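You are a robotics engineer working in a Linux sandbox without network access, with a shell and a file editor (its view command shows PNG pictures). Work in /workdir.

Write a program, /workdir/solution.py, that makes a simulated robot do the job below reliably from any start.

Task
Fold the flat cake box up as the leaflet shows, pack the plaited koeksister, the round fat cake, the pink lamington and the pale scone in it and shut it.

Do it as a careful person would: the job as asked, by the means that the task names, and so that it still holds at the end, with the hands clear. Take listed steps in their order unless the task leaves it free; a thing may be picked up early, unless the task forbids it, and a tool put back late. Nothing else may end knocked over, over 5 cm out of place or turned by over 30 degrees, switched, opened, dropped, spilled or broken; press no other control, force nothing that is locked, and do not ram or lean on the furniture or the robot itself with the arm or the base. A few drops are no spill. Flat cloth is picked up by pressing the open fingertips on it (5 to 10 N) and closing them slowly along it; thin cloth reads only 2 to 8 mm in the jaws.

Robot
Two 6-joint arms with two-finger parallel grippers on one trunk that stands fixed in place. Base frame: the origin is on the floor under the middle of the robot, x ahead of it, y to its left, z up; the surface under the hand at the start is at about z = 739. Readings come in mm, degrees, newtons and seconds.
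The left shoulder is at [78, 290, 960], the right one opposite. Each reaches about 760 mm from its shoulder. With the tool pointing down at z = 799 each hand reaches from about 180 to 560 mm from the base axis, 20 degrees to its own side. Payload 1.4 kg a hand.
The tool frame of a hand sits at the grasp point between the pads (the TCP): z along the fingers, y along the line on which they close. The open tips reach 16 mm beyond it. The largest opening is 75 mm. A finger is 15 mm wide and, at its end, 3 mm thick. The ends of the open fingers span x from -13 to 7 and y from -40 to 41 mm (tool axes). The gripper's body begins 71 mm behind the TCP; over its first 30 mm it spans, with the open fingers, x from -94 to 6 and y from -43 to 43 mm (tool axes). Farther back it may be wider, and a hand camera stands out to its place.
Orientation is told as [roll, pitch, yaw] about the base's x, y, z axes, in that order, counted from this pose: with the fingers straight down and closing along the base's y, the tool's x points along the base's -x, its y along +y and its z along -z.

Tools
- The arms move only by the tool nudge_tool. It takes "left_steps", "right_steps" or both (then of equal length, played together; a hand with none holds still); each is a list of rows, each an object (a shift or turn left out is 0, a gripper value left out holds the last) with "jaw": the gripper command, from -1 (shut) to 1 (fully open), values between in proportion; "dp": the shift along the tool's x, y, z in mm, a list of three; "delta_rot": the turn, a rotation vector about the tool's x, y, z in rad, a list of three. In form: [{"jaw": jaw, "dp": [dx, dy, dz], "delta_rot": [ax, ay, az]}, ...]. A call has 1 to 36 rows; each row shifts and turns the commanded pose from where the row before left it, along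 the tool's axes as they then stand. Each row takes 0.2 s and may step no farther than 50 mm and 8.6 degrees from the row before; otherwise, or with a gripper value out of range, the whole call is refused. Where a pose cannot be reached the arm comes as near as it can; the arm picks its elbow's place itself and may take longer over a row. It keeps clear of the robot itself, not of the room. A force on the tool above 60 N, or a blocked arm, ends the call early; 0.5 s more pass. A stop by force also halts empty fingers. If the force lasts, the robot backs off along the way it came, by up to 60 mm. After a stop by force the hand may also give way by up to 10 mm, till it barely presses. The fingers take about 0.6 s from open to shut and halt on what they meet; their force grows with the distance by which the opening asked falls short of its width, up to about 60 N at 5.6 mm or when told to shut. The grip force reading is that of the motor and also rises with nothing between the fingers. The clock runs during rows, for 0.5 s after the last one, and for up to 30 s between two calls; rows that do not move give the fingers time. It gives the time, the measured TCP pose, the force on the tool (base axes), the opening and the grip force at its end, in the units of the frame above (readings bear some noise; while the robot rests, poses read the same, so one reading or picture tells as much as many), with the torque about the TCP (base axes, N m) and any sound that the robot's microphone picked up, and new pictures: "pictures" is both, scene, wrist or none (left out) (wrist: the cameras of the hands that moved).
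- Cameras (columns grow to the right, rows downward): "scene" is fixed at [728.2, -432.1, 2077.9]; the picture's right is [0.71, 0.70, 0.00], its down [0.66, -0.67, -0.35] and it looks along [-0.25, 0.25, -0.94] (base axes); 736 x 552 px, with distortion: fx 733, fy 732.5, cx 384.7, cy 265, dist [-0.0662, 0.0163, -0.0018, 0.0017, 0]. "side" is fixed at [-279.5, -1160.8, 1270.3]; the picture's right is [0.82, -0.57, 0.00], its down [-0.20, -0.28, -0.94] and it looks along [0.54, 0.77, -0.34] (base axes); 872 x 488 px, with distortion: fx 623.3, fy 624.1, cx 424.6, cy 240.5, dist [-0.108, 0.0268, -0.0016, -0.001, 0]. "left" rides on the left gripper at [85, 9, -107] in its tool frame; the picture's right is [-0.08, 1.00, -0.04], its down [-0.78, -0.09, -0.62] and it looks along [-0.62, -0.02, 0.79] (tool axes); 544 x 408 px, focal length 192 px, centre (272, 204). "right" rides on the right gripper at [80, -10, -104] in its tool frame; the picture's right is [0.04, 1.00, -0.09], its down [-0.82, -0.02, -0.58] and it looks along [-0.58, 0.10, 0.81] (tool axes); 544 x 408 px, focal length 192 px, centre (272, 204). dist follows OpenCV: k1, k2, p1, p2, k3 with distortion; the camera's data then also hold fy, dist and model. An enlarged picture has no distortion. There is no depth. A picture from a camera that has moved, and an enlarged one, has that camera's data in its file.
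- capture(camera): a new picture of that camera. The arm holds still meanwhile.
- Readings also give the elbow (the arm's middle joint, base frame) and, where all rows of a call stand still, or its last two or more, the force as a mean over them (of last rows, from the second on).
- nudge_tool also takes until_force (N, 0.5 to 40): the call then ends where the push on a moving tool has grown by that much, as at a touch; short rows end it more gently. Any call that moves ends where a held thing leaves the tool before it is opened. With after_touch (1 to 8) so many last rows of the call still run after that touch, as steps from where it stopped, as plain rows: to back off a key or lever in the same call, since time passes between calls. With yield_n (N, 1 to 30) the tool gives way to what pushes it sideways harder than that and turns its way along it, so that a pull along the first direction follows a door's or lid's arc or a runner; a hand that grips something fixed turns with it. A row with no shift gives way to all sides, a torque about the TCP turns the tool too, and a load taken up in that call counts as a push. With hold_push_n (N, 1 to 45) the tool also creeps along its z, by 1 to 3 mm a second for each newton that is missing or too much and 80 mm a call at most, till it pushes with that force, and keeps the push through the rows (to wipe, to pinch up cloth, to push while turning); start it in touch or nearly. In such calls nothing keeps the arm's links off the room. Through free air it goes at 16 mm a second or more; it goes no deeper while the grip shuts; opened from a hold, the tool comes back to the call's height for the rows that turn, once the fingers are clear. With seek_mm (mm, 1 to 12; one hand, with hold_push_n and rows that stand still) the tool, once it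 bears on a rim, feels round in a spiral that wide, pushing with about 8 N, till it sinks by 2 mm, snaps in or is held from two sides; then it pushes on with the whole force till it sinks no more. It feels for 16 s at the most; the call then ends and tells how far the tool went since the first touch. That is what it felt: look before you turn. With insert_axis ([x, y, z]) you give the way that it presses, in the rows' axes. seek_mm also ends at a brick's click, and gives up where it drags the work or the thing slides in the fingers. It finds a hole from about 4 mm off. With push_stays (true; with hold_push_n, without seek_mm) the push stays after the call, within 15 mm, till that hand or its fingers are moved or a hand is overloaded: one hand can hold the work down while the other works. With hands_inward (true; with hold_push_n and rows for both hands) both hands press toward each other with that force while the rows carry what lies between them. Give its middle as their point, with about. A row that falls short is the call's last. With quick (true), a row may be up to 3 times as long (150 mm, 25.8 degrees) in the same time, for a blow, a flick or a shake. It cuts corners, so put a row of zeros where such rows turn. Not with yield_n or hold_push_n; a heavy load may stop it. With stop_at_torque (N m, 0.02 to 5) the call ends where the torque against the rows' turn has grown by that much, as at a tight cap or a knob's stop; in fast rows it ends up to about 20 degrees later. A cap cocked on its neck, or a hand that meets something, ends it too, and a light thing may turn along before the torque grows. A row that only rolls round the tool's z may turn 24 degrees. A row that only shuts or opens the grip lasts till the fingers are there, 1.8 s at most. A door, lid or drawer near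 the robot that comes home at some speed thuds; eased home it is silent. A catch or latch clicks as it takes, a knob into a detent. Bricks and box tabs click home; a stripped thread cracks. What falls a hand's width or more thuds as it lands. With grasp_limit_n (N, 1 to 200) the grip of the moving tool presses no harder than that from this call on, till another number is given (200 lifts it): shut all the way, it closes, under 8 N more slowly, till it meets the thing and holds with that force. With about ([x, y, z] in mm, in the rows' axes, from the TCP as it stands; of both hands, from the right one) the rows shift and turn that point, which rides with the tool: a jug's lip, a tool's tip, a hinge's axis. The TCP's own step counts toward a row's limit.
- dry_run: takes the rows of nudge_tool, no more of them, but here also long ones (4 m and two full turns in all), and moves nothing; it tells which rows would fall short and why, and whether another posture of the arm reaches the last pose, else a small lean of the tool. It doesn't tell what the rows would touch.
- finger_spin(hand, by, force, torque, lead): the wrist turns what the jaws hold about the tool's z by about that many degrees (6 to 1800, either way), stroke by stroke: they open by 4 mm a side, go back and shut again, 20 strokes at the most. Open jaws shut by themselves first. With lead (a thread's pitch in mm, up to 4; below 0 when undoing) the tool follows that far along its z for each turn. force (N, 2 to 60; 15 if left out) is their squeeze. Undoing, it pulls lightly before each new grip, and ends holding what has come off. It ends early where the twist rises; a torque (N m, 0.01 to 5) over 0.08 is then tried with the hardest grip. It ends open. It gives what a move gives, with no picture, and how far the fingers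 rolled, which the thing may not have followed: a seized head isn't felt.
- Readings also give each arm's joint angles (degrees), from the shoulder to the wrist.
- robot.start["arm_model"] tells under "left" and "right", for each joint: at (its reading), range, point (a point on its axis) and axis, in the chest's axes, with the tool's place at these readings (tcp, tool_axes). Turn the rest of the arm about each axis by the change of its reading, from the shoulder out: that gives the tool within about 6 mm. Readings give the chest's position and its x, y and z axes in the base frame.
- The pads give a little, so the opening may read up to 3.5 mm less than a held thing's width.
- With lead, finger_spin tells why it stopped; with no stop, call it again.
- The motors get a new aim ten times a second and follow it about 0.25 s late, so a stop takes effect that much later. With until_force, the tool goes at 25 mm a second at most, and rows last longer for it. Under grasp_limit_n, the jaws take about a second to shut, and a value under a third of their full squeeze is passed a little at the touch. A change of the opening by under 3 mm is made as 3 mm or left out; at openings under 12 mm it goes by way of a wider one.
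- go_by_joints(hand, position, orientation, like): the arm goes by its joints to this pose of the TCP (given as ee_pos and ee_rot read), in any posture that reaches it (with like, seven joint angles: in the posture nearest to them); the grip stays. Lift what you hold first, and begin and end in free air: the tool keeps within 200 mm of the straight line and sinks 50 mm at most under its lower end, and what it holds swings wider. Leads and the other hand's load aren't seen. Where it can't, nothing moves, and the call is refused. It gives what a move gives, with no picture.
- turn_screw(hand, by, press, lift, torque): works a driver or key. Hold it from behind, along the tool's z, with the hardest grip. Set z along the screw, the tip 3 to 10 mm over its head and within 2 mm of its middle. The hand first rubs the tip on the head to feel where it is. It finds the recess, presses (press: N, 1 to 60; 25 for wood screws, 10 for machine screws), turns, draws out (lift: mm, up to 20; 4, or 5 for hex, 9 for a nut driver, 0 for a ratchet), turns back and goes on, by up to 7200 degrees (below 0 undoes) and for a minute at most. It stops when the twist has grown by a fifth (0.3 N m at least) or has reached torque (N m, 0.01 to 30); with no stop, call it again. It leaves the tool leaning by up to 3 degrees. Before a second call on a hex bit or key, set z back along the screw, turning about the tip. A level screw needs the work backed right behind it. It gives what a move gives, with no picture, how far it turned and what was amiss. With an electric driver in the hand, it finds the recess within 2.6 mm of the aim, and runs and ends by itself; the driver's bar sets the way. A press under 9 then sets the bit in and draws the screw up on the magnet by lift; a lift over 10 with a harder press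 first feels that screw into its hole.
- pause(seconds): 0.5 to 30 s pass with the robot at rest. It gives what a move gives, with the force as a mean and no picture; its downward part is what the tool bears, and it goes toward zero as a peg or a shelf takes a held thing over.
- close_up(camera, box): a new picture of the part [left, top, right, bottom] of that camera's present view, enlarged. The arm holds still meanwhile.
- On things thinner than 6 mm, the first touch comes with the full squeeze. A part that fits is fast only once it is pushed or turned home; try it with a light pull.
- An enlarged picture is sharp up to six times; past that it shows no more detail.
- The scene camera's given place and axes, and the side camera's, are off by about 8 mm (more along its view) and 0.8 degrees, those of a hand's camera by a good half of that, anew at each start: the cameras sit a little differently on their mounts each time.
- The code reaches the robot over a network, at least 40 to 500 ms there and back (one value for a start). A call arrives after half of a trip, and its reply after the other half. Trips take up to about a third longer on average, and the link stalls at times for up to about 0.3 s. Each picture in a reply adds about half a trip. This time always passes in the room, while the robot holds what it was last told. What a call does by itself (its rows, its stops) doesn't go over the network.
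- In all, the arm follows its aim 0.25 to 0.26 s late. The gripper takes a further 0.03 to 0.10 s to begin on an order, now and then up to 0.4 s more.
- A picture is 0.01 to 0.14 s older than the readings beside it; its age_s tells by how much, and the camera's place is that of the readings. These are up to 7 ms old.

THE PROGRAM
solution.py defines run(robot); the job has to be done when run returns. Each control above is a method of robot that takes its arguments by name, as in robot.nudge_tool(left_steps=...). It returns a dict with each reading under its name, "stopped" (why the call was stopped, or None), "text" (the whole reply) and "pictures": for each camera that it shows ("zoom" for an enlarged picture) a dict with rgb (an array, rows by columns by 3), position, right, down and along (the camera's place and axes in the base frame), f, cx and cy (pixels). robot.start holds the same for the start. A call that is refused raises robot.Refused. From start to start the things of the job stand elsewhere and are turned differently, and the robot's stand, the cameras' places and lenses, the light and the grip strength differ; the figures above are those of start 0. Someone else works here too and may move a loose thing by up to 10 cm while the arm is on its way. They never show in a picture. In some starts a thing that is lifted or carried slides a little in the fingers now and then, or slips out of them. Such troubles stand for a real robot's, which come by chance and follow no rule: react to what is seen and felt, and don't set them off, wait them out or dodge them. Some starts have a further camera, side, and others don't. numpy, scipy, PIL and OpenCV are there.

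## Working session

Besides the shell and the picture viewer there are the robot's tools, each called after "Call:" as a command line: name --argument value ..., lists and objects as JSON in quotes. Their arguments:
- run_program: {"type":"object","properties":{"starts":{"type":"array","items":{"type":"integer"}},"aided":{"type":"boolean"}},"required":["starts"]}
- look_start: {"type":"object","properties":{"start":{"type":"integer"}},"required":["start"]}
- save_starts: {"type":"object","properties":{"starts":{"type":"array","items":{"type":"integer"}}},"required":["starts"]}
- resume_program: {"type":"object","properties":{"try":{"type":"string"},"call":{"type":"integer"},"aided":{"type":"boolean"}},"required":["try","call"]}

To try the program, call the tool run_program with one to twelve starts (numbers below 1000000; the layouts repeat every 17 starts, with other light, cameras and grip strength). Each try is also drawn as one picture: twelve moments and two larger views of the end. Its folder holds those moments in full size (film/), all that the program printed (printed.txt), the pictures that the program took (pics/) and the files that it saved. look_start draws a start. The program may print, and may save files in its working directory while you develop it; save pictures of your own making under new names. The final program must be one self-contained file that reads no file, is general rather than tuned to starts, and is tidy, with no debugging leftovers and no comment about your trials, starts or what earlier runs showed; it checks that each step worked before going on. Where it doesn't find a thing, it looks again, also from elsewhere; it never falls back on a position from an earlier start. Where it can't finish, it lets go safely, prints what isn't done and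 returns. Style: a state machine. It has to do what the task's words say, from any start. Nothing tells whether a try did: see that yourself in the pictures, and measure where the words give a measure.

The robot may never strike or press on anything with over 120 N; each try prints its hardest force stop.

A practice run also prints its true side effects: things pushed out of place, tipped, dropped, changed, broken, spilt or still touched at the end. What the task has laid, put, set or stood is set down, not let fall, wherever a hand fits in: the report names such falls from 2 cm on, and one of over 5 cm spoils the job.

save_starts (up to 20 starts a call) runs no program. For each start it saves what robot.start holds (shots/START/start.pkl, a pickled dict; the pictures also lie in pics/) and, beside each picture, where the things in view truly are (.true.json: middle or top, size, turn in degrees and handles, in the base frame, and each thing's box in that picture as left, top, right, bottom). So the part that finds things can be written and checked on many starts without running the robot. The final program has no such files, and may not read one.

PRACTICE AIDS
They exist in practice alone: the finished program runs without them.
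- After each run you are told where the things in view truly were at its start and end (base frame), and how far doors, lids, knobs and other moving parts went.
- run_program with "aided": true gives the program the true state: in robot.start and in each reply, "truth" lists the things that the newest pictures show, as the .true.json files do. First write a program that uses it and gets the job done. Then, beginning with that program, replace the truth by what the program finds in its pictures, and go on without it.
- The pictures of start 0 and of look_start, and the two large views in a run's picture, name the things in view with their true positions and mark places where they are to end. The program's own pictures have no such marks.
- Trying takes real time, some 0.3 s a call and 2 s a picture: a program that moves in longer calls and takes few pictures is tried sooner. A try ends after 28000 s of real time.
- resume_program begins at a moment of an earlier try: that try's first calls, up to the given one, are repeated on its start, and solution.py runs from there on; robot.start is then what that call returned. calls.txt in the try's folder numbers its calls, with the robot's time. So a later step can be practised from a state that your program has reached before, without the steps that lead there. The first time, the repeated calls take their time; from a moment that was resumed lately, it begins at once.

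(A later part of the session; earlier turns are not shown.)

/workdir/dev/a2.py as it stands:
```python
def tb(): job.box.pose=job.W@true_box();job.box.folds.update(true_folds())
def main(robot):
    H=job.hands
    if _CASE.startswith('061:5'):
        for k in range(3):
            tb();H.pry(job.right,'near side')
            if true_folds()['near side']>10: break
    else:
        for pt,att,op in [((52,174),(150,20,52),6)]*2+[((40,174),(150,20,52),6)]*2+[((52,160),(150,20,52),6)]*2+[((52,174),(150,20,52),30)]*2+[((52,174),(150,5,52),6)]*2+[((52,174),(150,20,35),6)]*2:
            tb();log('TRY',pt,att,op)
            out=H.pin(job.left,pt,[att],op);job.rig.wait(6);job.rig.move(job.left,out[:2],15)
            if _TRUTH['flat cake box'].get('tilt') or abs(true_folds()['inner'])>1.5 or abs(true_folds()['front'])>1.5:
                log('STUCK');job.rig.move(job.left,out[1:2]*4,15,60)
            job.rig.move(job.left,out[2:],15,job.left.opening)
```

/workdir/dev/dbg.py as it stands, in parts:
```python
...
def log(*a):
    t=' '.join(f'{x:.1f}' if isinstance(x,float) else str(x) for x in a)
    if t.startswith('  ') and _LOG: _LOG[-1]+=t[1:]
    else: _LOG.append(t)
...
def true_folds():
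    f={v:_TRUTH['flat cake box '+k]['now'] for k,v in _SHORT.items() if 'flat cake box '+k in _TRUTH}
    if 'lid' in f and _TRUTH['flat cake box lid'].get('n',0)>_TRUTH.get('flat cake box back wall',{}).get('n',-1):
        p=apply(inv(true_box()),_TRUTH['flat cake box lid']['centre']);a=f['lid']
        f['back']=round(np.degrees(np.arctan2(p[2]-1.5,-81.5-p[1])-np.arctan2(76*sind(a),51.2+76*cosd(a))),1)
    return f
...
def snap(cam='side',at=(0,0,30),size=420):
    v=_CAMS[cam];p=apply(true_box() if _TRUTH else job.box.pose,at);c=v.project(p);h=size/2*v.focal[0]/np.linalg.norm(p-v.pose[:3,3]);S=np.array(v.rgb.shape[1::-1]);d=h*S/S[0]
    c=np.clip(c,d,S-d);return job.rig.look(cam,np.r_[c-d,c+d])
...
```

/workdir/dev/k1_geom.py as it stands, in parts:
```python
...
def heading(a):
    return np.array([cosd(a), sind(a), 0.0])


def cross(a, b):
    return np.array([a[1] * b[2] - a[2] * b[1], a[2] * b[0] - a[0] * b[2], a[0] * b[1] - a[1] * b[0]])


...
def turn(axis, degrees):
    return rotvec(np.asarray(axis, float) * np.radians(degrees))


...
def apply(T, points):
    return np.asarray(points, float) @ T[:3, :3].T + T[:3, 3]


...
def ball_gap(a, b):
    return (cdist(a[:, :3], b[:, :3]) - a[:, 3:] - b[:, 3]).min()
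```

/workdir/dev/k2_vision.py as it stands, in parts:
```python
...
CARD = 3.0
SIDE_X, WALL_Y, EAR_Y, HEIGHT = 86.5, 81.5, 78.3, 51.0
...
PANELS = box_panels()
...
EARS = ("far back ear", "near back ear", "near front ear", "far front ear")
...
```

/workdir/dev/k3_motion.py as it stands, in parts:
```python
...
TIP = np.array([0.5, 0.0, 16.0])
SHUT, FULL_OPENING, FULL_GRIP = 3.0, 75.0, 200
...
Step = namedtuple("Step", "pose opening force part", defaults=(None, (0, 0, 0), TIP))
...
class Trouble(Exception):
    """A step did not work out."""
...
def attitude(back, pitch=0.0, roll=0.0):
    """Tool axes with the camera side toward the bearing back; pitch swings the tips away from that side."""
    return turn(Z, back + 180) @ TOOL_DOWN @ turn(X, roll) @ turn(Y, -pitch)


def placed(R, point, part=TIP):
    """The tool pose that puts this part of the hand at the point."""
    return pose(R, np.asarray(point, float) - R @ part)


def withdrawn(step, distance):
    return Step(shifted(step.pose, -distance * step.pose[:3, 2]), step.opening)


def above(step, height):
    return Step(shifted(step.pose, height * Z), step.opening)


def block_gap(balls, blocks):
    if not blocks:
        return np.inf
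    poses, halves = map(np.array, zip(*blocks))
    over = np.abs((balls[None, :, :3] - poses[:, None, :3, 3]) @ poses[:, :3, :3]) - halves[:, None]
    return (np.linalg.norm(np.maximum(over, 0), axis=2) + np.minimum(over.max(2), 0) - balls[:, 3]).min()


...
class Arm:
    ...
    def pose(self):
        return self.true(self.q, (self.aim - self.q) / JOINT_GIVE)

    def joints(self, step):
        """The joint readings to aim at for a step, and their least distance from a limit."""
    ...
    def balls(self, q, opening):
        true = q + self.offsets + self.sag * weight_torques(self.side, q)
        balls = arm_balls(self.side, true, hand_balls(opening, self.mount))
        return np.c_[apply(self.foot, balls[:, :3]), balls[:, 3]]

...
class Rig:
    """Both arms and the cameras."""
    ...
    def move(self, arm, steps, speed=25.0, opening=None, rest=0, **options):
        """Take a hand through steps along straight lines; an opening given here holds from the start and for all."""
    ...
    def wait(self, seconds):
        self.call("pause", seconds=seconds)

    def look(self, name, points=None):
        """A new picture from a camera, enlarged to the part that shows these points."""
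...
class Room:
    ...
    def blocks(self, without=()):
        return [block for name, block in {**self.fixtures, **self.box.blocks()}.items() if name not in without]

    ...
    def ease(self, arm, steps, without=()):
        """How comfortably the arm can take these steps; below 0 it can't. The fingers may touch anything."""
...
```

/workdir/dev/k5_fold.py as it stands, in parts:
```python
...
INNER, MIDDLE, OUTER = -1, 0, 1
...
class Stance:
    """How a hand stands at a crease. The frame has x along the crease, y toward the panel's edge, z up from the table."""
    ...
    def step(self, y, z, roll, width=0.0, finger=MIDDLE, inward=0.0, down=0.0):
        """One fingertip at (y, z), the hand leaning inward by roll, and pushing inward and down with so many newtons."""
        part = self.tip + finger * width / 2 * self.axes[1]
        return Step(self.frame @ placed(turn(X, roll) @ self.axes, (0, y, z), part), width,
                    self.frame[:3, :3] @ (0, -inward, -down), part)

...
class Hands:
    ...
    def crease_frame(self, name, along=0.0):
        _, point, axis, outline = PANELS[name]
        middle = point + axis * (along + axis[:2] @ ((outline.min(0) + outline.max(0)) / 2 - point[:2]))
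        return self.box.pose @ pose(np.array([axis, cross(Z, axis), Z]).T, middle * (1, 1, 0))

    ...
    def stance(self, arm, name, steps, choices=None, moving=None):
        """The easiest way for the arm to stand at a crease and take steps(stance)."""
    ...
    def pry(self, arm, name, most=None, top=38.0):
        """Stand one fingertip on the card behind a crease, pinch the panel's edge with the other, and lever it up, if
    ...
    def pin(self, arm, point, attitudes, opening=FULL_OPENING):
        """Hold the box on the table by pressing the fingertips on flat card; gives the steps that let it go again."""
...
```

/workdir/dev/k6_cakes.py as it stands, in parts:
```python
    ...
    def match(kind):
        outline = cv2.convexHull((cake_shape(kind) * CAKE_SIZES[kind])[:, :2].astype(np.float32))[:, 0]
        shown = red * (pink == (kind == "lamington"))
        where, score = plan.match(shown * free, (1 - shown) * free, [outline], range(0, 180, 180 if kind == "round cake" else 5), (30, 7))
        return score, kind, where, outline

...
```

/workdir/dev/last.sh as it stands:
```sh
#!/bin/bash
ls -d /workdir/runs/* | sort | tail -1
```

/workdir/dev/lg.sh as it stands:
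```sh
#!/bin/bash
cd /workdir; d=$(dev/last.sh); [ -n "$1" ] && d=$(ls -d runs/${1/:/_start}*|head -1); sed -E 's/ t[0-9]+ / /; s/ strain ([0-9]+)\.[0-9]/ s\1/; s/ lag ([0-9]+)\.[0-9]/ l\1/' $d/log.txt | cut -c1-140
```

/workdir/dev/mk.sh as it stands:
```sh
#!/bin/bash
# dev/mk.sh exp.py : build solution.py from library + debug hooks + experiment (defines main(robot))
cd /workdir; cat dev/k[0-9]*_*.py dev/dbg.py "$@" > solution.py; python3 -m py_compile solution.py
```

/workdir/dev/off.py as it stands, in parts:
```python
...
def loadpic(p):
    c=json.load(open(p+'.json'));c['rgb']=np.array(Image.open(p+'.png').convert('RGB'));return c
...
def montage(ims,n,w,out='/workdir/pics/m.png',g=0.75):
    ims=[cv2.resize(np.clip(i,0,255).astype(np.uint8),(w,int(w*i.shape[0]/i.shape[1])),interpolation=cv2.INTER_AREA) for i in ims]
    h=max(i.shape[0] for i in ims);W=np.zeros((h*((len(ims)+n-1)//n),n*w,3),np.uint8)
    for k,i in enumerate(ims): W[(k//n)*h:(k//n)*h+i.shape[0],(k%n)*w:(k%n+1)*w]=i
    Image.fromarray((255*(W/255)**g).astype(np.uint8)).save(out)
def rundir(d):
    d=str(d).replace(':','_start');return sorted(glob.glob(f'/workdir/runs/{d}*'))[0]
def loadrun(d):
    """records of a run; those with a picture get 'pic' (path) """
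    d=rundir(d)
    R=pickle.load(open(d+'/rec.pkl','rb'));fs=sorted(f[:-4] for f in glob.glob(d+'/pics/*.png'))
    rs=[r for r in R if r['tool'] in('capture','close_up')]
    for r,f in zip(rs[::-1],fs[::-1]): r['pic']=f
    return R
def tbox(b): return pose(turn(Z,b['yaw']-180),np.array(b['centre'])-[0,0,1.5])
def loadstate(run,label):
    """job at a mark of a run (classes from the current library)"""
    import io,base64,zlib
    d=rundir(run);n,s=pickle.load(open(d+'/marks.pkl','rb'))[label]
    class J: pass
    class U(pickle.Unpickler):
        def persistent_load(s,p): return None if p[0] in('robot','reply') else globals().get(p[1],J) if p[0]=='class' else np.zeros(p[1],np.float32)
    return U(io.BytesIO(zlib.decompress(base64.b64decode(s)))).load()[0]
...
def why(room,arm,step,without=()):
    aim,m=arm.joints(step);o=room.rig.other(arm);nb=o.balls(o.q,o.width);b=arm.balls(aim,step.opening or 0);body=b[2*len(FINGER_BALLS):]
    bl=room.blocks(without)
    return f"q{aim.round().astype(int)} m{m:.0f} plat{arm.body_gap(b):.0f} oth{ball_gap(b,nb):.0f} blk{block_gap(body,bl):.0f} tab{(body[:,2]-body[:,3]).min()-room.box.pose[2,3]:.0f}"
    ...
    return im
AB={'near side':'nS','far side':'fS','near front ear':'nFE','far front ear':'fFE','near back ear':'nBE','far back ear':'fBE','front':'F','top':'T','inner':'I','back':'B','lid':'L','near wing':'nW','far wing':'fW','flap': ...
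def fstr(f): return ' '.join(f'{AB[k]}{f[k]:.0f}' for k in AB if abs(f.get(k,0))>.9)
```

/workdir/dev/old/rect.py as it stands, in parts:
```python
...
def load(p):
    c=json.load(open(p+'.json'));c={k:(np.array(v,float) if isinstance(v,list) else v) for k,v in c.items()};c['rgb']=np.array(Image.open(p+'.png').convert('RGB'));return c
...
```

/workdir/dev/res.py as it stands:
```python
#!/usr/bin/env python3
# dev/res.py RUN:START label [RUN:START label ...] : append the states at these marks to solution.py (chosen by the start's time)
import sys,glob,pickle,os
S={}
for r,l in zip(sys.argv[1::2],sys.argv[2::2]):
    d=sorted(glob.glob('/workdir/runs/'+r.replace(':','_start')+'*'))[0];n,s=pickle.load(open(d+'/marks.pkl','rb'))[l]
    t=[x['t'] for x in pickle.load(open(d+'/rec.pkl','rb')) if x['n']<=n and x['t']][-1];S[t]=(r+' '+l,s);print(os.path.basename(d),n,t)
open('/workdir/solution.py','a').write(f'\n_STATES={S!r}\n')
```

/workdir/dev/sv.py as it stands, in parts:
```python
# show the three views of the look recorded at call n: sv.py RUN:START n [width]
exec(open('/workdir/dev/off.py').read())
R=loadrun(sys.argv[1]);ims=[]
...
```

```bash
cd /workdir && dev/lg.sh 064:5; dev/lg.sh 065:1 | head -34
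```

```text
CASE 061:5 fold_sides5
stance near side 8.0 [-86.5   0.    0. ] [ 9.8 -0.   1.7]
#110 r[-110 5 21] F[0 1 1] w75 |394,-295 y2 fS93 fFE-39 fBE-39
#111 r[-111 10 4] F[4 0 25] w74
#112 r[-105 10 3] F[-1 -3 27] w64 g14 |390,-295 y2
#113 r[-73 7 6] F[-1 -2 19] w0 g40 |387,-296 y3
#114 t271
#115 r[-110 5 38] F[3 -1 -2] w75 |387,-294 y3
stance near side 4.4 [-86.5 -25.    0. ] [ 9.8 -0.   1.7]
#116 r[-106 -21 24] F[1 0 1] w75
#117 r[-110 -16 4] F[6 2 26] w74
#118 r[-105 -15 3] F[0 0 28] w64 g19 |383,-294 y3
#119 r[-75 -20 7] F[-5 0 16] w0 g46 |380,-295 y3
#120 t292
#121 r[-111 -21 39] F[3 -2 0] w75 |379,-294 y3
stance near side -2.4 [-86.5 -25.    0. ] [ 9.8 -0.   1.7]
#122 r[-108 -19 23] F[2 0 0] w75
#123 r[-111 -14 4] F[4 0 26] w74
#124 r[-104 -14 4] F[-1 -1 27] w63 g21 |375,-294 y3
#125 r[-75 -20 6] F[-6 1 19] w0 g8 |371,-295 y3
#126 t314
#127 r[-112 -20 39] F[2 0 1] w75
== end 127 cpu 1.5
CASE 061:1 fold_sides
TRY (52, 174) (150, 20, 52) 6
pin 34.1
#172 l[63 233 54] F[-4 -1 0] w6 |399,-235 y0 nS91 fS91 nFE-43 fFE-27 nBE-43 fBE-27
#173 l[59 175 9] F[-5 3 18] w5
#174 t400
#175 l[57 174 6] F[3 -1 -2] w6 |397,-234 y0 TILT1
STUCK
#176 l[49 164 29] F[-3 0 2] w60 |399,-230 y-2
#177 l[49 162 33] F[8 -1 -4] w60 |408,-162 y-1 TILT4 T-2 I-2 B-5
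TRY (52, 174) (150, 20, 52) 6
pin 32.3
#178 l[57 176 24] F[-8 -1 1] w6 |411,-103 y-2 TILT8 B-11
#179 l[58 176 8] F[-2 0 13] w5 |407,-157 y-1 T0 I0 B3
#180 t416
#181 l[56 175 10] F[6 -1 -5] w6 |409,-161 y-1 TILT3 T-2 I-2 B-4
STUCK
#182 l[48 161 28] F[2 1 -1] w60 |419,-150 y-1 TILT1 B1
#183 l[50 161 37] F[-1 -2 -2] w60 |420,-88 y-1 TILT6 B-7
TRY (40, 174) (150, 20, 52) 6
pin 9.9
#184 l[55 175 29] F[-1 -1 0] w7 |413,-28 y-2 TILT9 B-14
#185 l[57 174 7] F[-6 1 12] w6 |405,-78 y-1 T0 I0 B14
#186 t432
#187 l[56 174 13] F[-1 -1 -2] w7 |409,-86 y-1 TILT5 T-2 I-2 B-6
STUCK
#188 l[46 160 29] F[3 1 -1] w60 |420,-73 y-1 TILT3 B-1
#189 l[48 162 42] F[-16 -4 0] w60 |424,-16 y-1 TILT7 B-8
TRY (40, 174) (150, 20, 52) 6
pin -103.1
#190 l[51 176 34] F[15 4 -2] w7 |431,43 y-2 TILT9 F-1 B1
#191 l[57 176 7] F[7 2 7] w6 |407,-3 y-2 T0 I0
#192 t448
#193 l[55 174 16] F[-8 -1 -1] w7 |414,-15 y-1 TILT6 T-3 I-3
```

```bash
cd /workdir && python3 - <<'E'
s=open('dev/a1.py').read();s=s[:s.index('def main')]
s+='''
def main(robot):
    H=job.hands
    if _CASE.startswith('061:5'):
        _p=Rig.play
        def play(self,arm,stops,speed,rest=0,**o):
            if len(stops)<25: return _p(self,arm,stops,speed,rest,**o)
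            for k in range(0,len(stops),3):
                _p(self,arm,stops[k:k+3],speed,**o);log('  ',f"w{arm.width:.1f} f{true_folds()['near side']:.1f}")
                if k in(0,15): snap('side',(-125,0,5),110);self.look('right',apply(job.box.pose,[(-150,-20,0),(-120,20,0)]))
                if arm.width<35: raise Trouble('slip')
        Rig.play=play
        job.box.touched.append('near side');tb();H.pry(job.right,'near side')
    else:
        for pt,att,op in [((52,174),(150,3,52),6)]*3+[((52,174),(150,20,40),6)]*3+[((52,174),(150,10,52),6)]*2+[((40,174),(150,20,52),6)]*2+[((52,160),(150,20,52),6)]*2:
            tb();log('TRY',pt,att,op)
            out=H.pin(job.left,pt,[att],op);job.rig.wait(6);job.rig.move(job.left,out[:2],15)
            if _TRUTH['flat cake box'].get('tilt') or abs(true_folds()['inner'])>1.5 or abs(true_folds()['front'])>1.5:
                log('STUCK');job.rig.look('left',apply(job.box.pose,[(35,155,0),(75,195,0)]));break
            job.rig.move(job.left,out[2:],15,job.left.opening)
'''
open('dev/a2.py','w').write(s.replace("snap('side',(-125,0,5),110);","'side' in _CAMS and snap('side',(-125,0,5),110);".replace("'side' in _CAMS and snap('side',(-125,0,5),110);","")))
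E
dev/mk.sh dev/a2.py && python3 dev/res.py 061:5 fold_sides5 061:1 fold_sides
```

```text
061_start5 108 247.8
061_start1 170 384.9
```

Call:
resume_program --try "061_start5" --call 108 --aided true

```text
start 5: the program ran to its end; ended at 276 s after 15 calls; force stops 0; side effects: cake box is still touched; picture: runs/066_start5/film.png
truly, at the start (base frame, mm): flat cake box middle [360.0, -262.0, 742.0], turned 174.0 degrees; plaited koeksister middle [382.0, 193.0, 755.0], turned -163.0 degrees; flat cake box inside top [360.0, -264.0, 744.0], turned 174.0 degrees; round fat cake middle [399.0, 135.0, 759.0], turned 60.0 degrees; pink lamington middle [387.0, 46.0, 758.0], turned 20.0 degrees; pale scone middle [406.0, -16.0, 758.0], turned 128.0 degrees; flat cake box front wall middle [372.0, -155.0, 742.0], turned to -0.0 degrees (shut 90.0, open 0.0); flat cake box wall top middle [376.0, -127.0, 742.0], turned to -0.0 degrees (shut 90.0, open 0.0); flat cake box right front ear middle [261.0, -142.0, 742.0], turned to -0.0 degrees (shut 90.0, open 0.0); flat cake box right side middle [249.0, -249.0, 742.0], turned to 0.0 degrees (shut 90.0, open 0.0); flat cake box inner wall middle [379.0, -98.0, 742.0], turned to -0.0 degrees (shut 90.0, open 0.0); flat cake box left front ear middle [484.0, -168.0, 742.0], turned to -0.0 degrees (shut 90.0, open 0.0); flat cake box left side middle [472.0, -274.0, 742.0], turned to 0.0 degrees (shut 90.0, open 0.0); flat cake box back wall middle [348.0, -368.0, 742.0], turned to -0.0 degrees (shut 90.0, open 0.0); flat cake box right back ear middle [237.0, -355.0, 742.0], turned to 0.0 degrees (shut 90.0, open 0.0); flat cake box left back ear middle [460.0, -380.0, 742.0], turned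 to 0.0 degrees (shut 90.0, open 0.0)
truly, at the end (base frame, mm): flat cake box middle [386.0, -297.0, 742.0], turned -177.0 degrees; plaited koeksister middle [382.0, 193.0, 755.0], turned -163.0 degrees; flat cake box inside top [386.0, -298.0, 744.0], turned -177.0 degrees; round fat cake middle [399.0, 135.0, 759.0], turned 60.0 degrees; pink lamington middle [387.0, 46.0, 758.0], turned 20.0 degrees; pale scone middle [406.0, -16.0, 758.0], turned 128.0 degrees; flat cake box right side middle [274.0, -302.0, 743.0], turned to 0.4 degrees (shut 90.0, open 0.0); flat cake box right back ear middle [279.0, -409.0, 743.0], turned to 0.1 degrees (shut 90.0, open 0.0); flat cake box right front ear middle [268.0, -195.0, 743.0], turned to 0.1 degrees (shut 90.0, open 0.0); flat cake box front wall middle [380.0, -189.0, 743.0], turned to 0.1 degrees (shut 90.0, open 0.0); flat cake box back wall middle [391.0, -404.0, 743.0], turned to 0.0 degrees (shut 90.0, open 0.0); flat cake box wall top middle [379.0, -161.0, 743.0], turned to -0.0 degrees (shut 90.0, open 0.0); flat cake box left side middle [471.0, -292.0, 768.0], turned to 92.9 degrees (shut 90.0, open 0.0); flat cake box inner wall middle [377.0, -132.0, 743.0], turned to -0.0 degrees (shut 90.0, open 0.0); flat cake box left back ear middle [493.0, -392.0, 769.0], turned to -38.5 degrees (shut 90.0, open 0.0); flat cake box left front ear middle [484.0, -190.0, 769.0], turned to -38.5 degrees (shut 90.0, open 0.0)
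truly, parts that move: flat cake box front wall turns from 90 (shut) to 0 (open) degrees: -0 at the start, -0 to 0.1 on the way, 0.1 at the end; flat cake box wall top turns from 90 (shut) to 0 (open) degrees: -0 at the start, -0 to -0 on the way, -0 at the end; flat cake box right front ear turns from 90 (shut) to 0 (open) degrees: -0 at the start, -0 to 0.1 on the way, 0.1 at the end; flat cake box right side turns from 90 (shut) to 0 (open) degrees: 0 at the start, 0 to 15.1 on the way, 0.4 at the end; flat cake box inner wall turns from 90 (shut) to 0 (open) degrees: -0 at the start, -0 to -0 on the way, -0 at the end; flat cake box left front ear turns from 90 (shut) to 0 (open) degrees: -0 at the start, -38.6 to -0 on the way, -38.5 at the end; flat cake box left side turns from 90 (shut) to 0 (open) degrees: 0 at the start, 0 to 93.2 on the way, 92.9 at the end; flat cake box back wall turns from 90 (shut) to 0 (open) degrees: -0 at the start, -0 to -0 on the way, 0 at the end
y", line 705, in move
    self.play(arm, stops[1:] or stops, speed, rest, **options)
    ~~~~~~~~~^^^^^^^^^^^^^^^^^^^^^^^^^^^^^^^^^^^^^^^^^^^^^^^^^
  File "solution.py", line 2263, in play
    if arm.width<35: raise Trouble('slip')
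                     ^^^^^^^^^^^^^^^^^^^^^
<run_path>.Trouble: slip
```

Call:
resume_program --try "061_start1" --call 170 --aided true

```text
start 1: the program ran to its end; ended at 386 s after 1 calls; force stops 0; side effects: none; picture: runs/067_start1/film.png
truly, at the start (base frame, mm): flat cake box middle [426.0, -342.0, 749.0], turned -172.0 degrees; plaited koeksister middle [651.0, 99.0, 761.0], turned -180.0 degrees; flat cake box inside top [427.0, -344.0, 751.0], turned -172.0 degrees; round fat cake middle [747.0, -108.0, 766.0], turned -147.0 degrees; pink lamington middle [719.0, -52.0, 766.0], turned -142.0 degrees; pale scone middle [674.0, 20.0, 766.0], turned 75.0 degrees; flat cake box right front ear middle [301.0, -251.0, 749.0], turned to -0.0 degrees (shut 90.0, open 0.0); flat cake box front wall middle [412.0, -236.0, 749.0], turned to -0.0 degrees (shut 90.0, open 0.0); flat cake box wall top middle [408.0, -207.0, 749.0], turned to -0.0 degrees (shut 90.0, open 0.0); flat cake box inner wall middle [404.0, -179.0, 749.0], turned to -0.0 degrees (shut 90.0, open 0.0); flat cake box right side middle [315.0, -358.0, 749.0], turned to 0.0 degrees (shut 90.0, open 0.0); flat cake box left front ear middle [523.0, -220.0, 749.0], turned to -0.0 degrees (shut 90.0, open 0.0); flat cake box right back ear middle [330.0, -463.0, 749.0], turned to 0.0 degrees (shut 90.0, open 0.0); flat cake box left side middle [538.0, -327.0, 749.0], turned to 0.0 degrees (shut 90.0, open 0.0); flat cake box back wall middle [441.0, -448.0, 749.0], turned to -0.0 degrees (shut 90.0, open 0.0); flat cake box left back ear middle [552.0, -433.0, 749.0], turned to 0.0 degrees (shut 90.0, open 0.0)
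truly, at the end (base frame, mm): flat cake box middle [399.0, -235.0, 749.0], turned 180.0 degrees; plaited koeksister middle [651.0, 99.0, 761.0], turned -180.0 degrees; flat cake box inside top [399.0, -236.0, 751.0], turned 180.0 degrees; round fat cake middle [747.0, -108.0, 766.0], turned -147.0 degrees; pink lamington middle [719.0, -52.0, 766.0], turned -142.0 degrees; pale scone middle [674.0, 20.0, 766.0], turned 75.0 degrees; flat cake box right back ear middle [293.0, -333.0, 775.0], turned to -43.2 degrees (shut 90.0, open 0.0); flat cake box right lid wing middle [297.0, -447.0, 749.0], turned to 0.1 degrees (shut 90.0, open 0.0); flat cake box right side middle [313.0, -234.0, 775.0], turned to 90.9 degrees (shut 90.0, open 0.0); flat cake box lid middle [399.0, -444.0, 749.0], turned to 0.0 degrees (shut 90.0, open 0.0); flat cake box back wall middle [399.0, -342.0, 749.0], turned to -0.0 degrees (shut 90.0, open 0.0); flat cake box lid flap middle [399.0, -541.0, 749.0], turned to 0.0 degrees (shut 90.0, open 0.0); flat cake box left back ear middle [498.0, -338.0, 775.0], turned to -26.9 degrees (shut 90.0, open 0.0); flat cake box left lid wing middle [501.0, -447.0, 749.0], turned to 0.1 degrees (shut 90.0, open 0.0); flat cake box right front ear middle [293.0, -135.0, 775.0], turned to -43.1 degrees (shut 90.0, open 0.0); flat cake box left side middle [485.0, -235.0, 775.0], turned to 90.7 degrees (shut 90.0, open 0.0)
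truly, parts that move: flat cake box right front ear turns from 90 (shut) to 0 (open) degrees: -0 at the start, -43.1 to -0 on the way, -43.1 at the end; flat cake box front wall turns from 90 (shut) to 0 (open) degrees: -0 at the start, -0 to -0 on the way, -0 at the end; flat cake box wall top turns from 90 (shut) to 0 (open) degrees: -0 at the start, -0 to -0 on the way, -0 at the end; flat cake box inner wall turns from 90 (shut) to 0 (open) degrees: -0 at the start, -0 to -0 on the way, -0 at the end; flat cake box right side turns from 90 (shut) to 0 (open) degrees: 0 at the start, 0 to 90.9 on the way, 90.9 at the end; flat cake box left front ear turns from 90 (shut) to 0 (open) degrees: -0 at the start, -0 to -0 on the way, -0 at the end; flat cake box right back ear turns from 90 (shut) to 0 (open) degrees: 0 at the start, -43.2 to 0 on the way, -43.2 at the end; flat cake box left side turns from 90 (shut) to 0 (open) degrees: 0 at the start, 0 to 90.7 on the way, 90.7 at the end
rm, arm.aim_at(step), max(arm.width, step.opening or 0))
                                   ~~~~~~~~~~^^^^^^
  File "solution.py", line 609, in aim_at
    raise Trouble("the %s arm can't reach %s" % (self.side, step.pose[:3, 3].round()))
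<run_path>.Trouble: the left arm can't reach [467.  13. 805.]
```

```bash
cd /workdir && dev/lg.sh 066:5 | grep '^#'; dev/lg.sh 067:1 | grep -E 'TRY|STUCK|w5|TILT' | cut -c1-60
```

```text
#110 r[-110 5 21] F[0 2 1] w75 |394,-295 y2 fS93 fFE-39 fBE-39
#111 r[-111 10 4] F[5 -1 25] w74
#112 r[-105 10 3] F[-1 -2 27] w64 g19 |390,-295 y2
#113 r[-106 11 3] F[-6 -2 31] w64 g24  w63.7 f0.5
#115 r[-106 11 5] F[-5 -4 31] w64 g23 nS3  w63.6 f2.7
#116 r[-106 12 5] F[-5 -1 31] w64 g23 |390,-295 y3 nS5  w63.6 f4.7
#117 r[-105 12 6] F[-7 -3 30] w64 g22 nS6  w63.5 f6.5
#118 r[-106 12 7] F[-5 -2 30] w63 g21 nS8  w63.4 f8.5
#119 r[-105 11 9] F[-6 -2 29] w63 g20 |390,-294 y3 nS10  w63.2 f10.5
#121 r[-104 10 12] F[-5 -2 31] w63 g22 nS15  w62.6 f15.1
#122 r[-92 9 10] F[-3 1 28] w36 |389,-295 y3 nS0  w36.0 f0.3
#123 r[-74 8 6] F[-3 1 24] w0 g46 |386,-297 y3  w0.0 f0.4
TRY (52, 174) (150, 3, 52) 6
```

```bash
cd /workdir && python3 - <<'E'
exec(open('dev/off.py').read())
R=loadrun('066:5');montage([loadpic(r['pic'])['rgb'] for r in R if 'pic' in r],2,600)
E
sed -n 156,195p dev/k1_geom.py
```

```text
def beads(a, b, radius, step):
    """A row of balls (x, y, z, radius) from a to b."""
    count = int(np.linalg.norm(np.subtract(b, a)) / step) + 2
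    return np.c_[np.linspace(a, b, count), np.full(count, radius)]


def finger_balls():
    """One finger, its pad in the plane y = 0."""
    rows = []
    for z in (14.7, 12, 9, 5.5, 2, -2, -6, -11, -17, -24, -32, -41, -50, -60):
        radius = np.interp(-z, (-16, 8, 48, 70), (1.2, 3.2, 10, 10))
        heel = np.interp(-z, (-16, 28, 42), (-5, -55, -94))
        rows.append(beads((6 - radius, radius, z), (heel + radius, radius, z), radius, max(3.5, 1.5 * radius)))
    return np.concatenate(rows)


FINGER_BALLS = finger_balls()
PALM_BALLS = np.concatenate([beads((-84, y, -80), (-4, y, -80), 11, 16) for y in (-33, -11, 11, 33)]
                            + [beads((-44, 0, -110), (-44, 0, -175), 31, 20), beads((-84, 0, -92), (-84, 0, -105), 13, 20)])


def hand_balls(opening, camera):
    finger = FINGER_BALLS + (0, opening / 2, 0, 0)
    eye = camera[:3, 3] - 12 * camera[:3, 2]
    return np.concatenate([finger, finger * (1, -1, 1, 1), PALM_BALLS, beads((-15, 0, -125), eye, 7, 12), [[*eye, 18]]])


def arm_balls(side, q, hand):
    """Balls that fill the whole arm at the joint angles q."""
    T, points, axes = forward(side, q)
    rise = FOREARM_RISE * (sind(q[1] + q[2] - 90) * heading(q[0]) + cosd(q[1] + q[2] - 90) * Z)
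    return np.concatenate([np.c_[apply(T, hand[:, :3]), hand[:, 3]],
                           beads(points[4] - 55 * axes[4], points[4] - 72 * axes[4], 33, 30),
                           beads(points[3] - 8 * axes[3], points[3] + 8 * axes[3], 36, 30),
                           beads(points[2] + rise, points[3], 31, 25), beads(points[1], points[2], 42, 40)])


def ball_gap(a, b):
    return (cdist(a[:, :3], b[:, :3]) - a[:, 3:] - b[:, 3]).min()
```

View /workdir/pics/m.png

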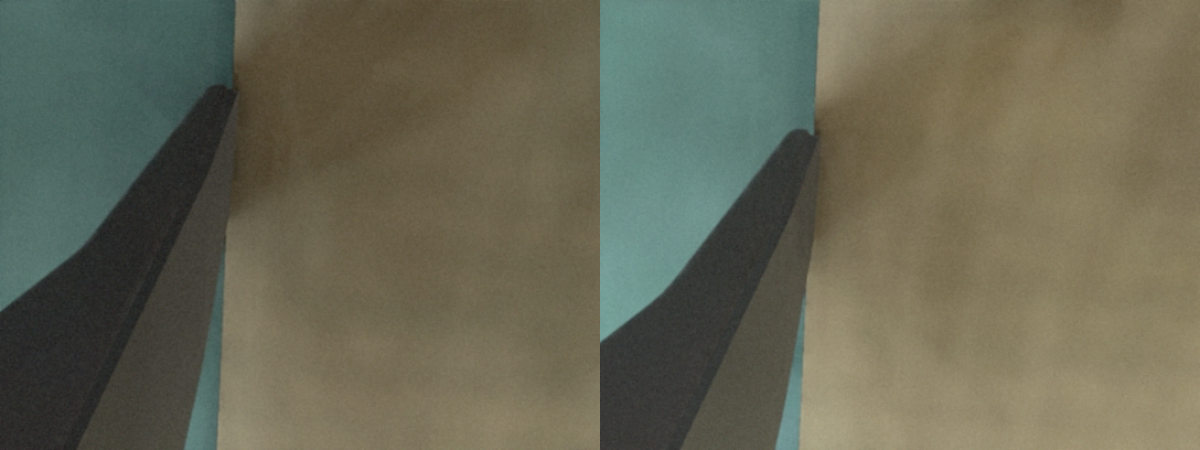

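```bash
cd /workdir && cat > dev/prys.py <<'E'
exec(open('/workdir/dev/off.py').read())
LONG={'front':'front wall','top':'inner wall','flap':'lid flap','near side':'right side','far side':'left side','near wing':'right lid wing','far wing':'left lid wing'}
def vec(r,k): return np.array(eval([l for l in r['text'].split('\n') if l.startswith(k+':')][0].split(':')[1]))
for pat in sys.argv[1:]:
  for d in sorted(glob.glob('/workdir/runs/'+pat.replace(':','_start')+('' if ':' in pat else '*'))):
    R=pickle.load(open(d+'/rec.pkl','rb'));N={r['n']:i for i,r in enumerate(R)};lines=open(d+'/log.txt').read().split('\n');out=[]
    for l,nx in zip(lines,lines[1:]):
        m=re.match(r'stance ([a-z ]+) ',l)
        if not m or m[1] not in LONG or nx[0]!='#': continue
        i=N[int(nx.split()[0][1:])];key='flat cake box '+LONG[m[1]]
        fold=lambda r:r['truth'].get(key,{'now':0})['now']
        if fold(R[i])>3: continue
        j=next((k for k in range(i,min(i+12,len(R)-1)) if R[k]['tool']=='pause'),None)
        if j is None: continue
        B=tbox(R[i]['truth']['flat cake box']);ax=B[:3,:3]@PANELS[m[1]][2];s=AB[m[1]]
        for r in(R[i+1],R[j-2]):
            a=r['arms']['right'];F=vec(r,'right_wrist_force');M=vec(r,'right_moment')*1000-cross(a['pose'][:3,:3]@TIP,F)
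            z=a['pose'][:3,2];roll=np.degrees(np.arctan2(z@cross(Z,ax),-z[2]))
            s+=f" {(M@ax/F[2])/a['width']+0.5:.2f}/{roll:.1f}"
        out.append(s+f" >{fold(R[j+1]):.0f}")
    print(d[14:],' | '.join(out[:8]))
E
python3 dev/prys.py 060 061
```

```text
060_start1 nS 0.86/-1.4 0.00/-1.4 >21 | fS 0.05/-1.8 0.21/-2.3 >15 | T 1.02/-3.9 0.30/-3.2 >11 | F 0.51/-2.7 0.25/-2.9 >16
060_start12 nS 1.05/-3.3 0.16/-3.1 >25 | fS 1.01/-3.8 -0.31/-2.4 >25 | T 0.71/-2.3 0.10/-2.1 >20 | F 0.38/-2.0 0.25/-2.2 >17
060_start2 nS 0.99/-3.4 0.29/-3.3 >4 | fS 0.90/-3.3 0.06/-2.4 >13 | T 0.35/-2.6 0.04/-2.7 >9 | F 0.04/-2.3 -0.32/-2.1 >14 | fW 0.96/-3.2 0.06/-2.8 >12 | nW 1.09/-3.1 0.46/-2.0 >23 | Fl 0.31/-2.5 0.25/-2.9 >22
060_start3 nS 0.63/-3.0 0.18/-3.6 >20 | fS 0.87/-3.6 0.20/-2.5 >13 | T 0.33/-2.0 0.15/-2.1 >11 | F 0.35/-1.8 0.13/-2.0 >19 | fW 0.93/-3.4 -0.06/-2.7 >18 | nW 0.11/-6.8 0.14/-6.1 >21 | Fl 0.77/-2.6 0.17/-2.7 >26
060_start5 fS 1.08/-3.8 0.13/-2.5 >19 | nS 0.87/-2.5 0.05/-2.3 >0 | nS 0.76/-2.5 0.00/-2.4 >0 | nS 0.64/-2.6 0.17/-2.7 >0 | nS 0.96/-2.5 -0.20/-2.2 >26 | T 0.88/-3.0 0.35/-2.9 >21 | F 0.45/-2.5 0.40/-2.8 >18 | fW 1.03/-2.5 0.04/-1.2 >24
060_start9 fS 0.95/-3.3 0.30/-2.5 >20 | nS 0.94/-3.0 -0.12/-3.1 >20
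061_start1 nS 0.84/-2.1 -0.21/-1.4 >20 | fS 1.24/-4.1 0.01/-2.6 >22 | T 0.79/-2.8 0.26/-2.7 >15 | F 0.26/-3.0 0.35/-3.2 >20 | fW 1.18/-4.2 -0.06/-2.8 >20
061_start12 nS 1.05/-3.1 0.34/-2.5 >26 | fS 0.84/-3.7 0.06/-2.3 >26 | T 0.50/-2.1 0.23/-2.2 >15 | F 0.30/-1.9 0.05/-2.2 >17 | fW 0.87/-4.1 0.17/-2.8 >26 | nW -0.08/-4.1 -0.04/-4.4 >29 | Fl 0.60/-2.5 0.25/-2.8 >28
061_start2 nS 0.99/-3.6 0.19/-3.2 >10 | fS 0.90/-3.5 -0.14/-2.4 >19 | T 0.30/-2.6 0.05/-2.7 >4 | F 0.27/-2.7 -0.10/-2.7 >18
061_start3 nS 0.44/-3.1 0.17/-3.5 >20 | fS 0.76/-2.9 -0.26/-2.2 >22 | T 0.64/-2.0 0.07/-1.7 >10 | F 0.29/-1.8 -0.26/-2.0 >16 | fW 0.90/-4.1 0.04/-2.6 >23 | nW 0.08/-4.5 0.06/-4.9 >22 | Fl 0.57/-2.5 0.38/-2.8 >29
061_start5 fS 1.17/-3.7 0.22/-2.7 >19 | nS 0.82/-2.5 0.33/-2.3 >0 | nS 0.79/-2.8 -0.18/-2.7 >0 | nS 0.69/-2.6 0.17/-2.6 >0 | nS 0.82/-2.6 0.26/-2.3 >0 | nS 0.79/-2.8 0.07/-2.7 >0 | nS 0.81/-2.7 0.04/-2.6 >0 | nS 0.89/-2.5 0.12/-2.0 >0
061_start9 fS 1.04/-3.3 -0.08/-2.2 >22 | nS 0.92/-3.5 -0.08/-3.1 >20 | T 0.78/-1.9 0.20/-1.7 >10 | F 0.77/-2.3 0.29/-2.2 >15 | fW 1.09/-4.2 0.04/-2.7 >22 | nW 1.02/-3.4 -0.22/-2.1 >20 | Fl 1.01/-2.6 0.12/-2.7 >27
```

```bash
cd /workdir && dev/lg.sh 060:5 | grep -A5 "stance near side" | grep -v "^--" | head -26 | cut -c1-80 | awk 'NR%6!=2 && NR%6!=0'; for r in 060:2 061:2; do dev/lg.sh $r | grep -A5 "stance near side" | head -6 | cut -c1-80; done
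```

```text
stance near side 11.0 [-86.5   0.    0. ] [ 9.8 -0.   1.7]
#112 r[-111 9 2] F[4 -1 28] w74
#113 r[-104 10 3] F[-2 0 26] w64 g12 |395,-331 y1
#114 r[-73 6 6] F[-7 1 18] w0 g27 |392,-332 y1
stance near side 9.7 [-86.5  -0.    0. ] [ 9.8 -0.   1.7]
#122 r[-111 10 3] F[4 -3 28] w74
#123 r[-104 10 3] F[-2 -2 28] w63 g8 |387,-331 y1
#124 r[-76 5 8] F[2 -3 16] w2 |385,-332 y1
stance near side 3.7 [-86.5 -25.    0. ] [ 9.8 -0.   1.7]
#132 r[-109 -15 4] F[2 0 28] w74
#133 r[-104 -14 4] F[-1 -1 28] w64 g9 |380,-330 y2
#134 r[-81 -18 12] F[-7 1 20] w16 |378,-331 y2
stance near side 12.5 [-86.5   0.    0. ] [10. -0.  0.]
#162 r[-112 5 -1] F[5 -1 27] w74
#163 r[-108 5 0] F[-2 -1 28] w61 g11 |401,-332 y1
#164 r[-101 1 26] F[-9 0 25] w55 g8 |402,-332 y1 nS52
stance near side 14.0 [-86.5   0.    0. ] [10. -0.  0.]
stance near side 14.0 [-86.5   0.    0. ] [10. -0.  0.]
#58 r[-105 0 21] F[0 2 2] w75
#59 r[-108 2 -1] F[2 1 23] w74
#60 r[-103 4 -1] F[1 1 22] w62 g14 |439,-337 y20
#61 r[-86 5 9] F[-9 4 19] w20 nS4
#62 t107
stance near side 14.0 [-86.5  -0.    0. ] [10. -0.  0.]
#56 r[-105 0 22] F[0 0 1] w75
#57 r[-107 3 -1] F[3 1 24] w74
#58 r[-103 4 -1] F[-1 0 24] w62 g13 |439,-337 y20
#59 r[-94 5 15] F[-9 3 18] w35 nS10
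#60 t107
```

```bash
cd /workdir && cat > /tmp/pin.py <<'E'
exec(open('/workdir/dev/off.py').read())
for run in('061:1',):
    job=loadstate(run,'fold_sides');box,L,Rr,room=job.box,job.left,job.right,job.room
    paths={}
    for name in EARS:
        side,_,_,outline=PANELS[name];corner=np.sign(outline[0]);sense=corner[0]*corner[1]
        hinge=box.pose@pose(turn(PANELS[side][2],-1),np.r_[corner*(SIDE_X,EAR_Y),0])
        bs=[]
        for fold in range(-15,160,15):
            q,m=Rr.joints(Step(hinge@placed(attitude(180+sense*(fold-90)),39*heading(90*corner[1]+sense*fold)+34*Z),50))
            if m>0: bs.append(Rr.balls(q,10))
        paths[name]=bs
    for pt,att in [((52,174),(150,20,52))]+[(pt,(b,0,r)) for pt in((52,174),(10,174),(-40,174)) for b,r in((200,52),(215,52),(230,52),(215,44),(215,36),(35,-52),(35,-44))]:
        R=attitude(*att);st=Step(box.pose@placed(R,(*pt,CARD)),6,-14*Z);way=[withdrawn(above(st,8),72),above(st,8),st]
        e=room.ease(L,way);b=L.balls(L.joints(Step(st.pose))[0],6);a=L.balls(L.joints(st)[0],6)
        print(pt,att,'z',R[:,2].round(2),'ease %.0f'%e,[(round(min(ball_gap(b,x) for x in bs)),round(min(ball_gap(a[-23:],x[-23:]) for x in bs))) for bs in paths.values()])
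E
python3 /tmp/pin.py
```

```text
(52, 174) (150, 20, 52) z [-0.07 -0.81 -0.58] ease 34 [(194, 324), (175, 261), (67, 89), (45, 164)]
(52, 174) (200, 0, 52) z [ 0.27 -0.74 -0.62] ease 40 [(187, 344), (173, 266), (27, 93), (43, 188)]
(52, 174) (215, 0, 52) z [ 0.45 -0.65 -0.62] ease 40 [(181, 348), (154, 255), (2, 90), (42, 199)]
(52, 174) (230, 0, 52) z [ 0.6  -0.51 -0.62] ease 28 [(171, 346), (123, 242), (-7, 81), (34, 206)]
(52, 174) (215, 0, 44) z [ 0.4  -0.57 -0.72] ease 43 [(169, 325), (141, 236), (-14, 71), (22, 174)]
(52, 174) (215, 0, 36) z [ 0.34 -0.48 -0.81] ease 44 [(158, 300), (128, 216), (-20, 45), (4, 147)]
(52, 174) (35, 0, -52) z [ 0.45 -0.65 -0.62] ease 22 [(147, 325), (111, 216), (-16, 64), (21, 210)]
(52, 174) (35, 0, -44) z [ 0.4  -0.57 -0.72] ease 21 [(133, 305), (100, 193), (-29, 48), (0, 185)]
(10, 174) (200, 0, 52) z [ 0.27 -0.74 -0.62] ease 40 [(187, 350), (157, 258), (26, 93), (46, 199)]
(10, 174) (215, 0, 52) z [ 0.45 -0.65 -0.62] ease 39 [(184, 358), (157, 253), (4, 83), (51, 216)]
(10, 174) (230, 0, 52) z [ 0.6  -0.51 -0.62] ease 26 [(178, 343), (136, 244), (-7, 72), (52, 229)]
(10, 174) (215, 0, 44) z [ 0.4  -0.57 -0.72] ease 40 [(171, 334), (150, 232), (-13, 66), (30, 191)]
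(10, 174) (215, 0, 36) z [ 0.34 -0.48 -0.81] ease 41 [(158, 309), (135, 209), (-23, 44), (10, 164)]
(10, 174) (35, 0, -52) z [ 0.45 -0.65 -0.62] ease 25 [(166, 314), (115, 223), (-14, 60), (50, 238)]
(10, 174) (35, 0, -44) z [ 0.4  -0.57 -0.72] ease 24 [(152, 309), (102, 198), (-32, 42), (28, 214)]
(-40, 174) (200, 0, 52) z [ 0.27 -0.74 -0.62] ease 28 [(197, 360), (151, 256), (12, 81), (59, 220)]
(-40, 174) (215, 0, 52) z [ 0.45 -0.65 -0.62] ease 8 [(197, 350), (150, 257), (3, 75), (74, 243)]
(-40, 174) (230, 0, 52) z [ 0.6  -0.51 -0.62] ease -3 [(194, 329), (150, 253), (-6, 72), (84, 254)]
(-40, 174) (215, 0, 44) z [ 0.4  -0.57 -0.72] ease 15 [(183, 344), (148, 235), (-6, 55), (51, 219)]
(-40, 174) (215, 0, 36) z [ 0.34 -0.48 -0.81] ease 26 [(169, 318), (137, 211), (-17, 36), (28, 193)]
(-40, 174) (35, 0, -52) z [ 0.45 -0.65 -0.62] ease -8 [(193, 296), (136, 239), (-16, 72), (88, 231)]
(-40, 174) (35, 0, -44) z [ 0.4  -0.57 -0.72] ease 16 [(177, 281), (122, 214), (-17, 51), (71, 240)]
```

```bash
cd /workdir && awk '/^def find_fixtures/{f=1} /^def survey|^def fingertips|^def find_tips/{f=0} f' dev/k4_scene.py | head -90
```

```text
def find_fixtures(view, z):
    """The table's near left corner, and blocks for the wall beside it, the leaflet's stand and the tray."""
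    plan = Plan(view, z)
    bare = ndimage.binary_opening(plan.shown & view.palette.is_table(plan.tint), iterations=2)
    labels, _ = ndimage.label(bare)
    corner = table_corner(plan.points[bare & (np.bincount(labels.ravel())[labels] > 0.01 * bare.sum())])
    tray = find_tray(view, corner)
    stand = find_leaflet(plan, view.palette, tray) @ pose(turn(Y, LEAFLET_LEAN)) @ pose(p=(60, 0, LEAFLET_HEIGHT / 2))
    return corner, {"wall": Block(corner @ pose(p=(0, 100, 400)), np.array([900, 100, 700])), "tray": tray,
                    "leaflet": Block(stand, np.array([60, LEAFLET_WIDTH / 2 + 10, LEAFLET_HEIGHT / 2]))}


class Place:
    """A pose for the box near the one that the arms like: clear of the fixtures, and well on the table.

    A fingertip that closes on the point pried must not have to climb the table's edge."""

    LEEWAY = np.array([14.0, 45.0, 5.0])

    def __init__(self, box, fixtures, corner, liked, pried):
        self.fixtures, self.corner, self.liked, self.pried = fixtures, corner, liked, pried
        self.rim = apply(inv(box.pose), box.points())
        self.pose = min((shifted(slid(liked + self.LEEWAY * off), box.pose[2, 3] * Z)
                         for off in itertools.product(np.linspace(-2.8, 2.8, 15), repeat=3)), key=self.cost)

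    def cost(self, T):
        balls = np.c_[apply(T, self.rim), np.zeros(len(self.rim))]
        inset = apply(inv(self.corner) @ T, [(-SIDE_X, 70, 0), (-SIDE_X, -250, 0), (*self.pried, 0)])[:, 0]
        lacks = np.array([30 - block_gap(balls, [self.fixtures["tray"]]), 50 - block_gap(balls, [self.fixtures["leaflet"]]),
                          22 - inset[:2].min(), 14 - abs(inset[2] - 4)])
        off = (np.r_[T[:2, 3], bearing(T[:, 0])] - self.liked) / self.LEEWAY
        return off @ off + (np.maximum(lacks, 0) ** 2).sum() / 50

    def suits(self, T):
        return self.cost(T) < self.cost(self.pose) + 4


# ---------------------------------------------------------------- getting to know an arm by its pictures of the flat blank

def tip_corners(width):
    return np.array([[5.5, sign * (width / 2 + 1.1), 15.7] for sign in (-1, 1)])
```

```bash
cd /workdir && dev/lg.sh 060:2 | grep -A14 "stance front.*\[-50" | head -15 | cut -c1-90; cat > /tmp/pin2.py <<'E'
exec(open('/workdir/dev/off.py').read())
job=loadstate('061:2','fold_front10');box,L,Rr,room,H=job.box,job.left,job.right,job.room,job.hands
print(fstr(box.folds))
def scoop(stance, front, off=2.5, back=0.0):
    y, z = turn(Z, front)[:2, :2] @ (38, -off) + back * heading(32)[:2]
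    return stance.step(y, z, np.interp(front, (50, 90), (-58, -50)), FULL_OPENING, OUTER)
for pt,att,op in [((25,-120),(-90,28,0),75),((25,-45),(-90,25,0),75),((25,-50),(-90,20,0),40),((45,-45),(-90,25,0),40),((0,-70),(-90,34,0),14),((0,-60),(-90,34,0),14),((0,-60),(-90,28,0),14),((0,-40),(-90,34,0),14)]:
    st=Step(box.pose@placed(attitude(*att),(*pt,CARD),TIP+5.5*X),op,-14*Z);way=[withdrawn(above(st,8),72),above(st,8),st]
    e=room.ease(Rr,way);keep=Rr.q,Rr.width;Rr.q=Rr.joints(Step(st.pose))[0];Rr.width=op
    b=Rr.balls(Rr.q,op);raised=[x for x in room.blocks() if x.pose[2,3]>box.pose[2,3]+6]
    s=Stance(H.crease_frame('front',-50),180,37)
    print(pt,att,op,'ease %.0f gap %.0f'%(e,block_gap(b,raised)),[round(room.ease(L,[x],PANELS)) for x in [scoop(s,47,10,32),scoop(s,90),s.step(-3.4,22,0,9),s.step(8,80,-20,50)]],why(room,L,s.step(-3.4,22,-9,9),PANELS))
    Rr.q,Rr.width=keep
E
python3 /tmp/pin2.py
```

```text
stance front 8.2 [-50.   81.5   0. ] [-8.  0. -6.]
#370 l[-46 125 68] F[0 0 2] w75
#371 l[-42 112 64] F[-2 0 1] w75 s1 l2
#372 l[-43 98 57] F[-1 1 4] w75 s0 l2
#373 l[-47 88 62] F[-1 3 -4] w75 s4 l4
#374 l[-44 82 60] F[-4 2 1] w75 |414,-136 y-2 TILT1 F57 s9 l5
#375 l[-44 74 63] F[-2 3 -2] w75 |414,-136 y-2 TILT2 F66 B2 s12 l5
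#376 l[-44 63 63] F[-1 4 -1] w75 |414,-136 y-2 TILT1 F83 s15 l3
#377 l[-44 62 64] F[-4 6 3] w75 |414,-136 y-2 TILT2 F85 s17 l2
#378 l[-44 67 56] F[0 2 2] w52 |414,-136 y-2 TILT3 F90 B3 fFE90 s16 l1
#379 l[-44 67 53] F[1 1 -2] w46 g1 |414,-136 y-2 TILT2 I76 s13 l4
#380 l[-43 67 45] F[1 2 -4] w40 |414,-136 y-2 T5 I94 B-0 s11 l4
#381 l[-41 67 38] F[-3 5 3] w37 g1 T7 I110 s10 l7
#382 l[-40 69 31] F[-2 5 1] w29 g2 T9 I129 s12 l7
#383 l[-38 72 28] F[1 0 7] w18 g10 T20 I136 nFE90
nS90 fS90 nFE93 fFE88 nBE93 fBE91 F44 T-2 I74 B-1 L1
(25, -120) (-90, 28, 0) 75 ease 21 gap 13 [24, 29, 29, 30] q[-54  36 109   3 -22 -51] m66 plat35 oth123 blk46 tab55
(25, -45) (-90, 25, 0) 75 ease 14 gap 6 [24, 14, 26, 30] q[-54  36 109   3 -22 -51] m66 plat35 oth52 blk46 tab55
(25, -50) (-90, 20, 0) 40 ease 17 gap 9 [24, 24, 25, 30] q[-54  36 109   3 -22 -51] m66 plat35 oth53 blk46 tab55
(45, -45) (-90, 25, 0) 40 ease 12 gap 4 [24, 29, 29, 30] q[-54  36 109   3 -22 -51] m66 plat35 oth61 blk46 tab55
(0, -70) (-90, 34, 0) 14 ease 16 gap 8 [24, 29, 29, 30] q[-54  36 109   3 -22 -51] m66 plat35 oth88 blk46 tab55
(0, -60) (-90, 34, 0) 14 ease 15 gap 7 [24, 29, 29, 30] q[-54  36 109   3 -22 -51] m66 plat35 oth79 blk46 tab55
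(0, -60) (-90, 28, 0) 14 ease 14 gap 6 [24, 29, 29, 30] q[-54  36 109   3 -22 -51] m66 plat35 oth71 blk46 tab55
(0, -40) (-90, 34, 0) 14 ease 16 gap 8 [24, 25, 29, 30] q[-54  36 109   3 -22 -51] m66 plat35 oth61 blk46 tab55
```

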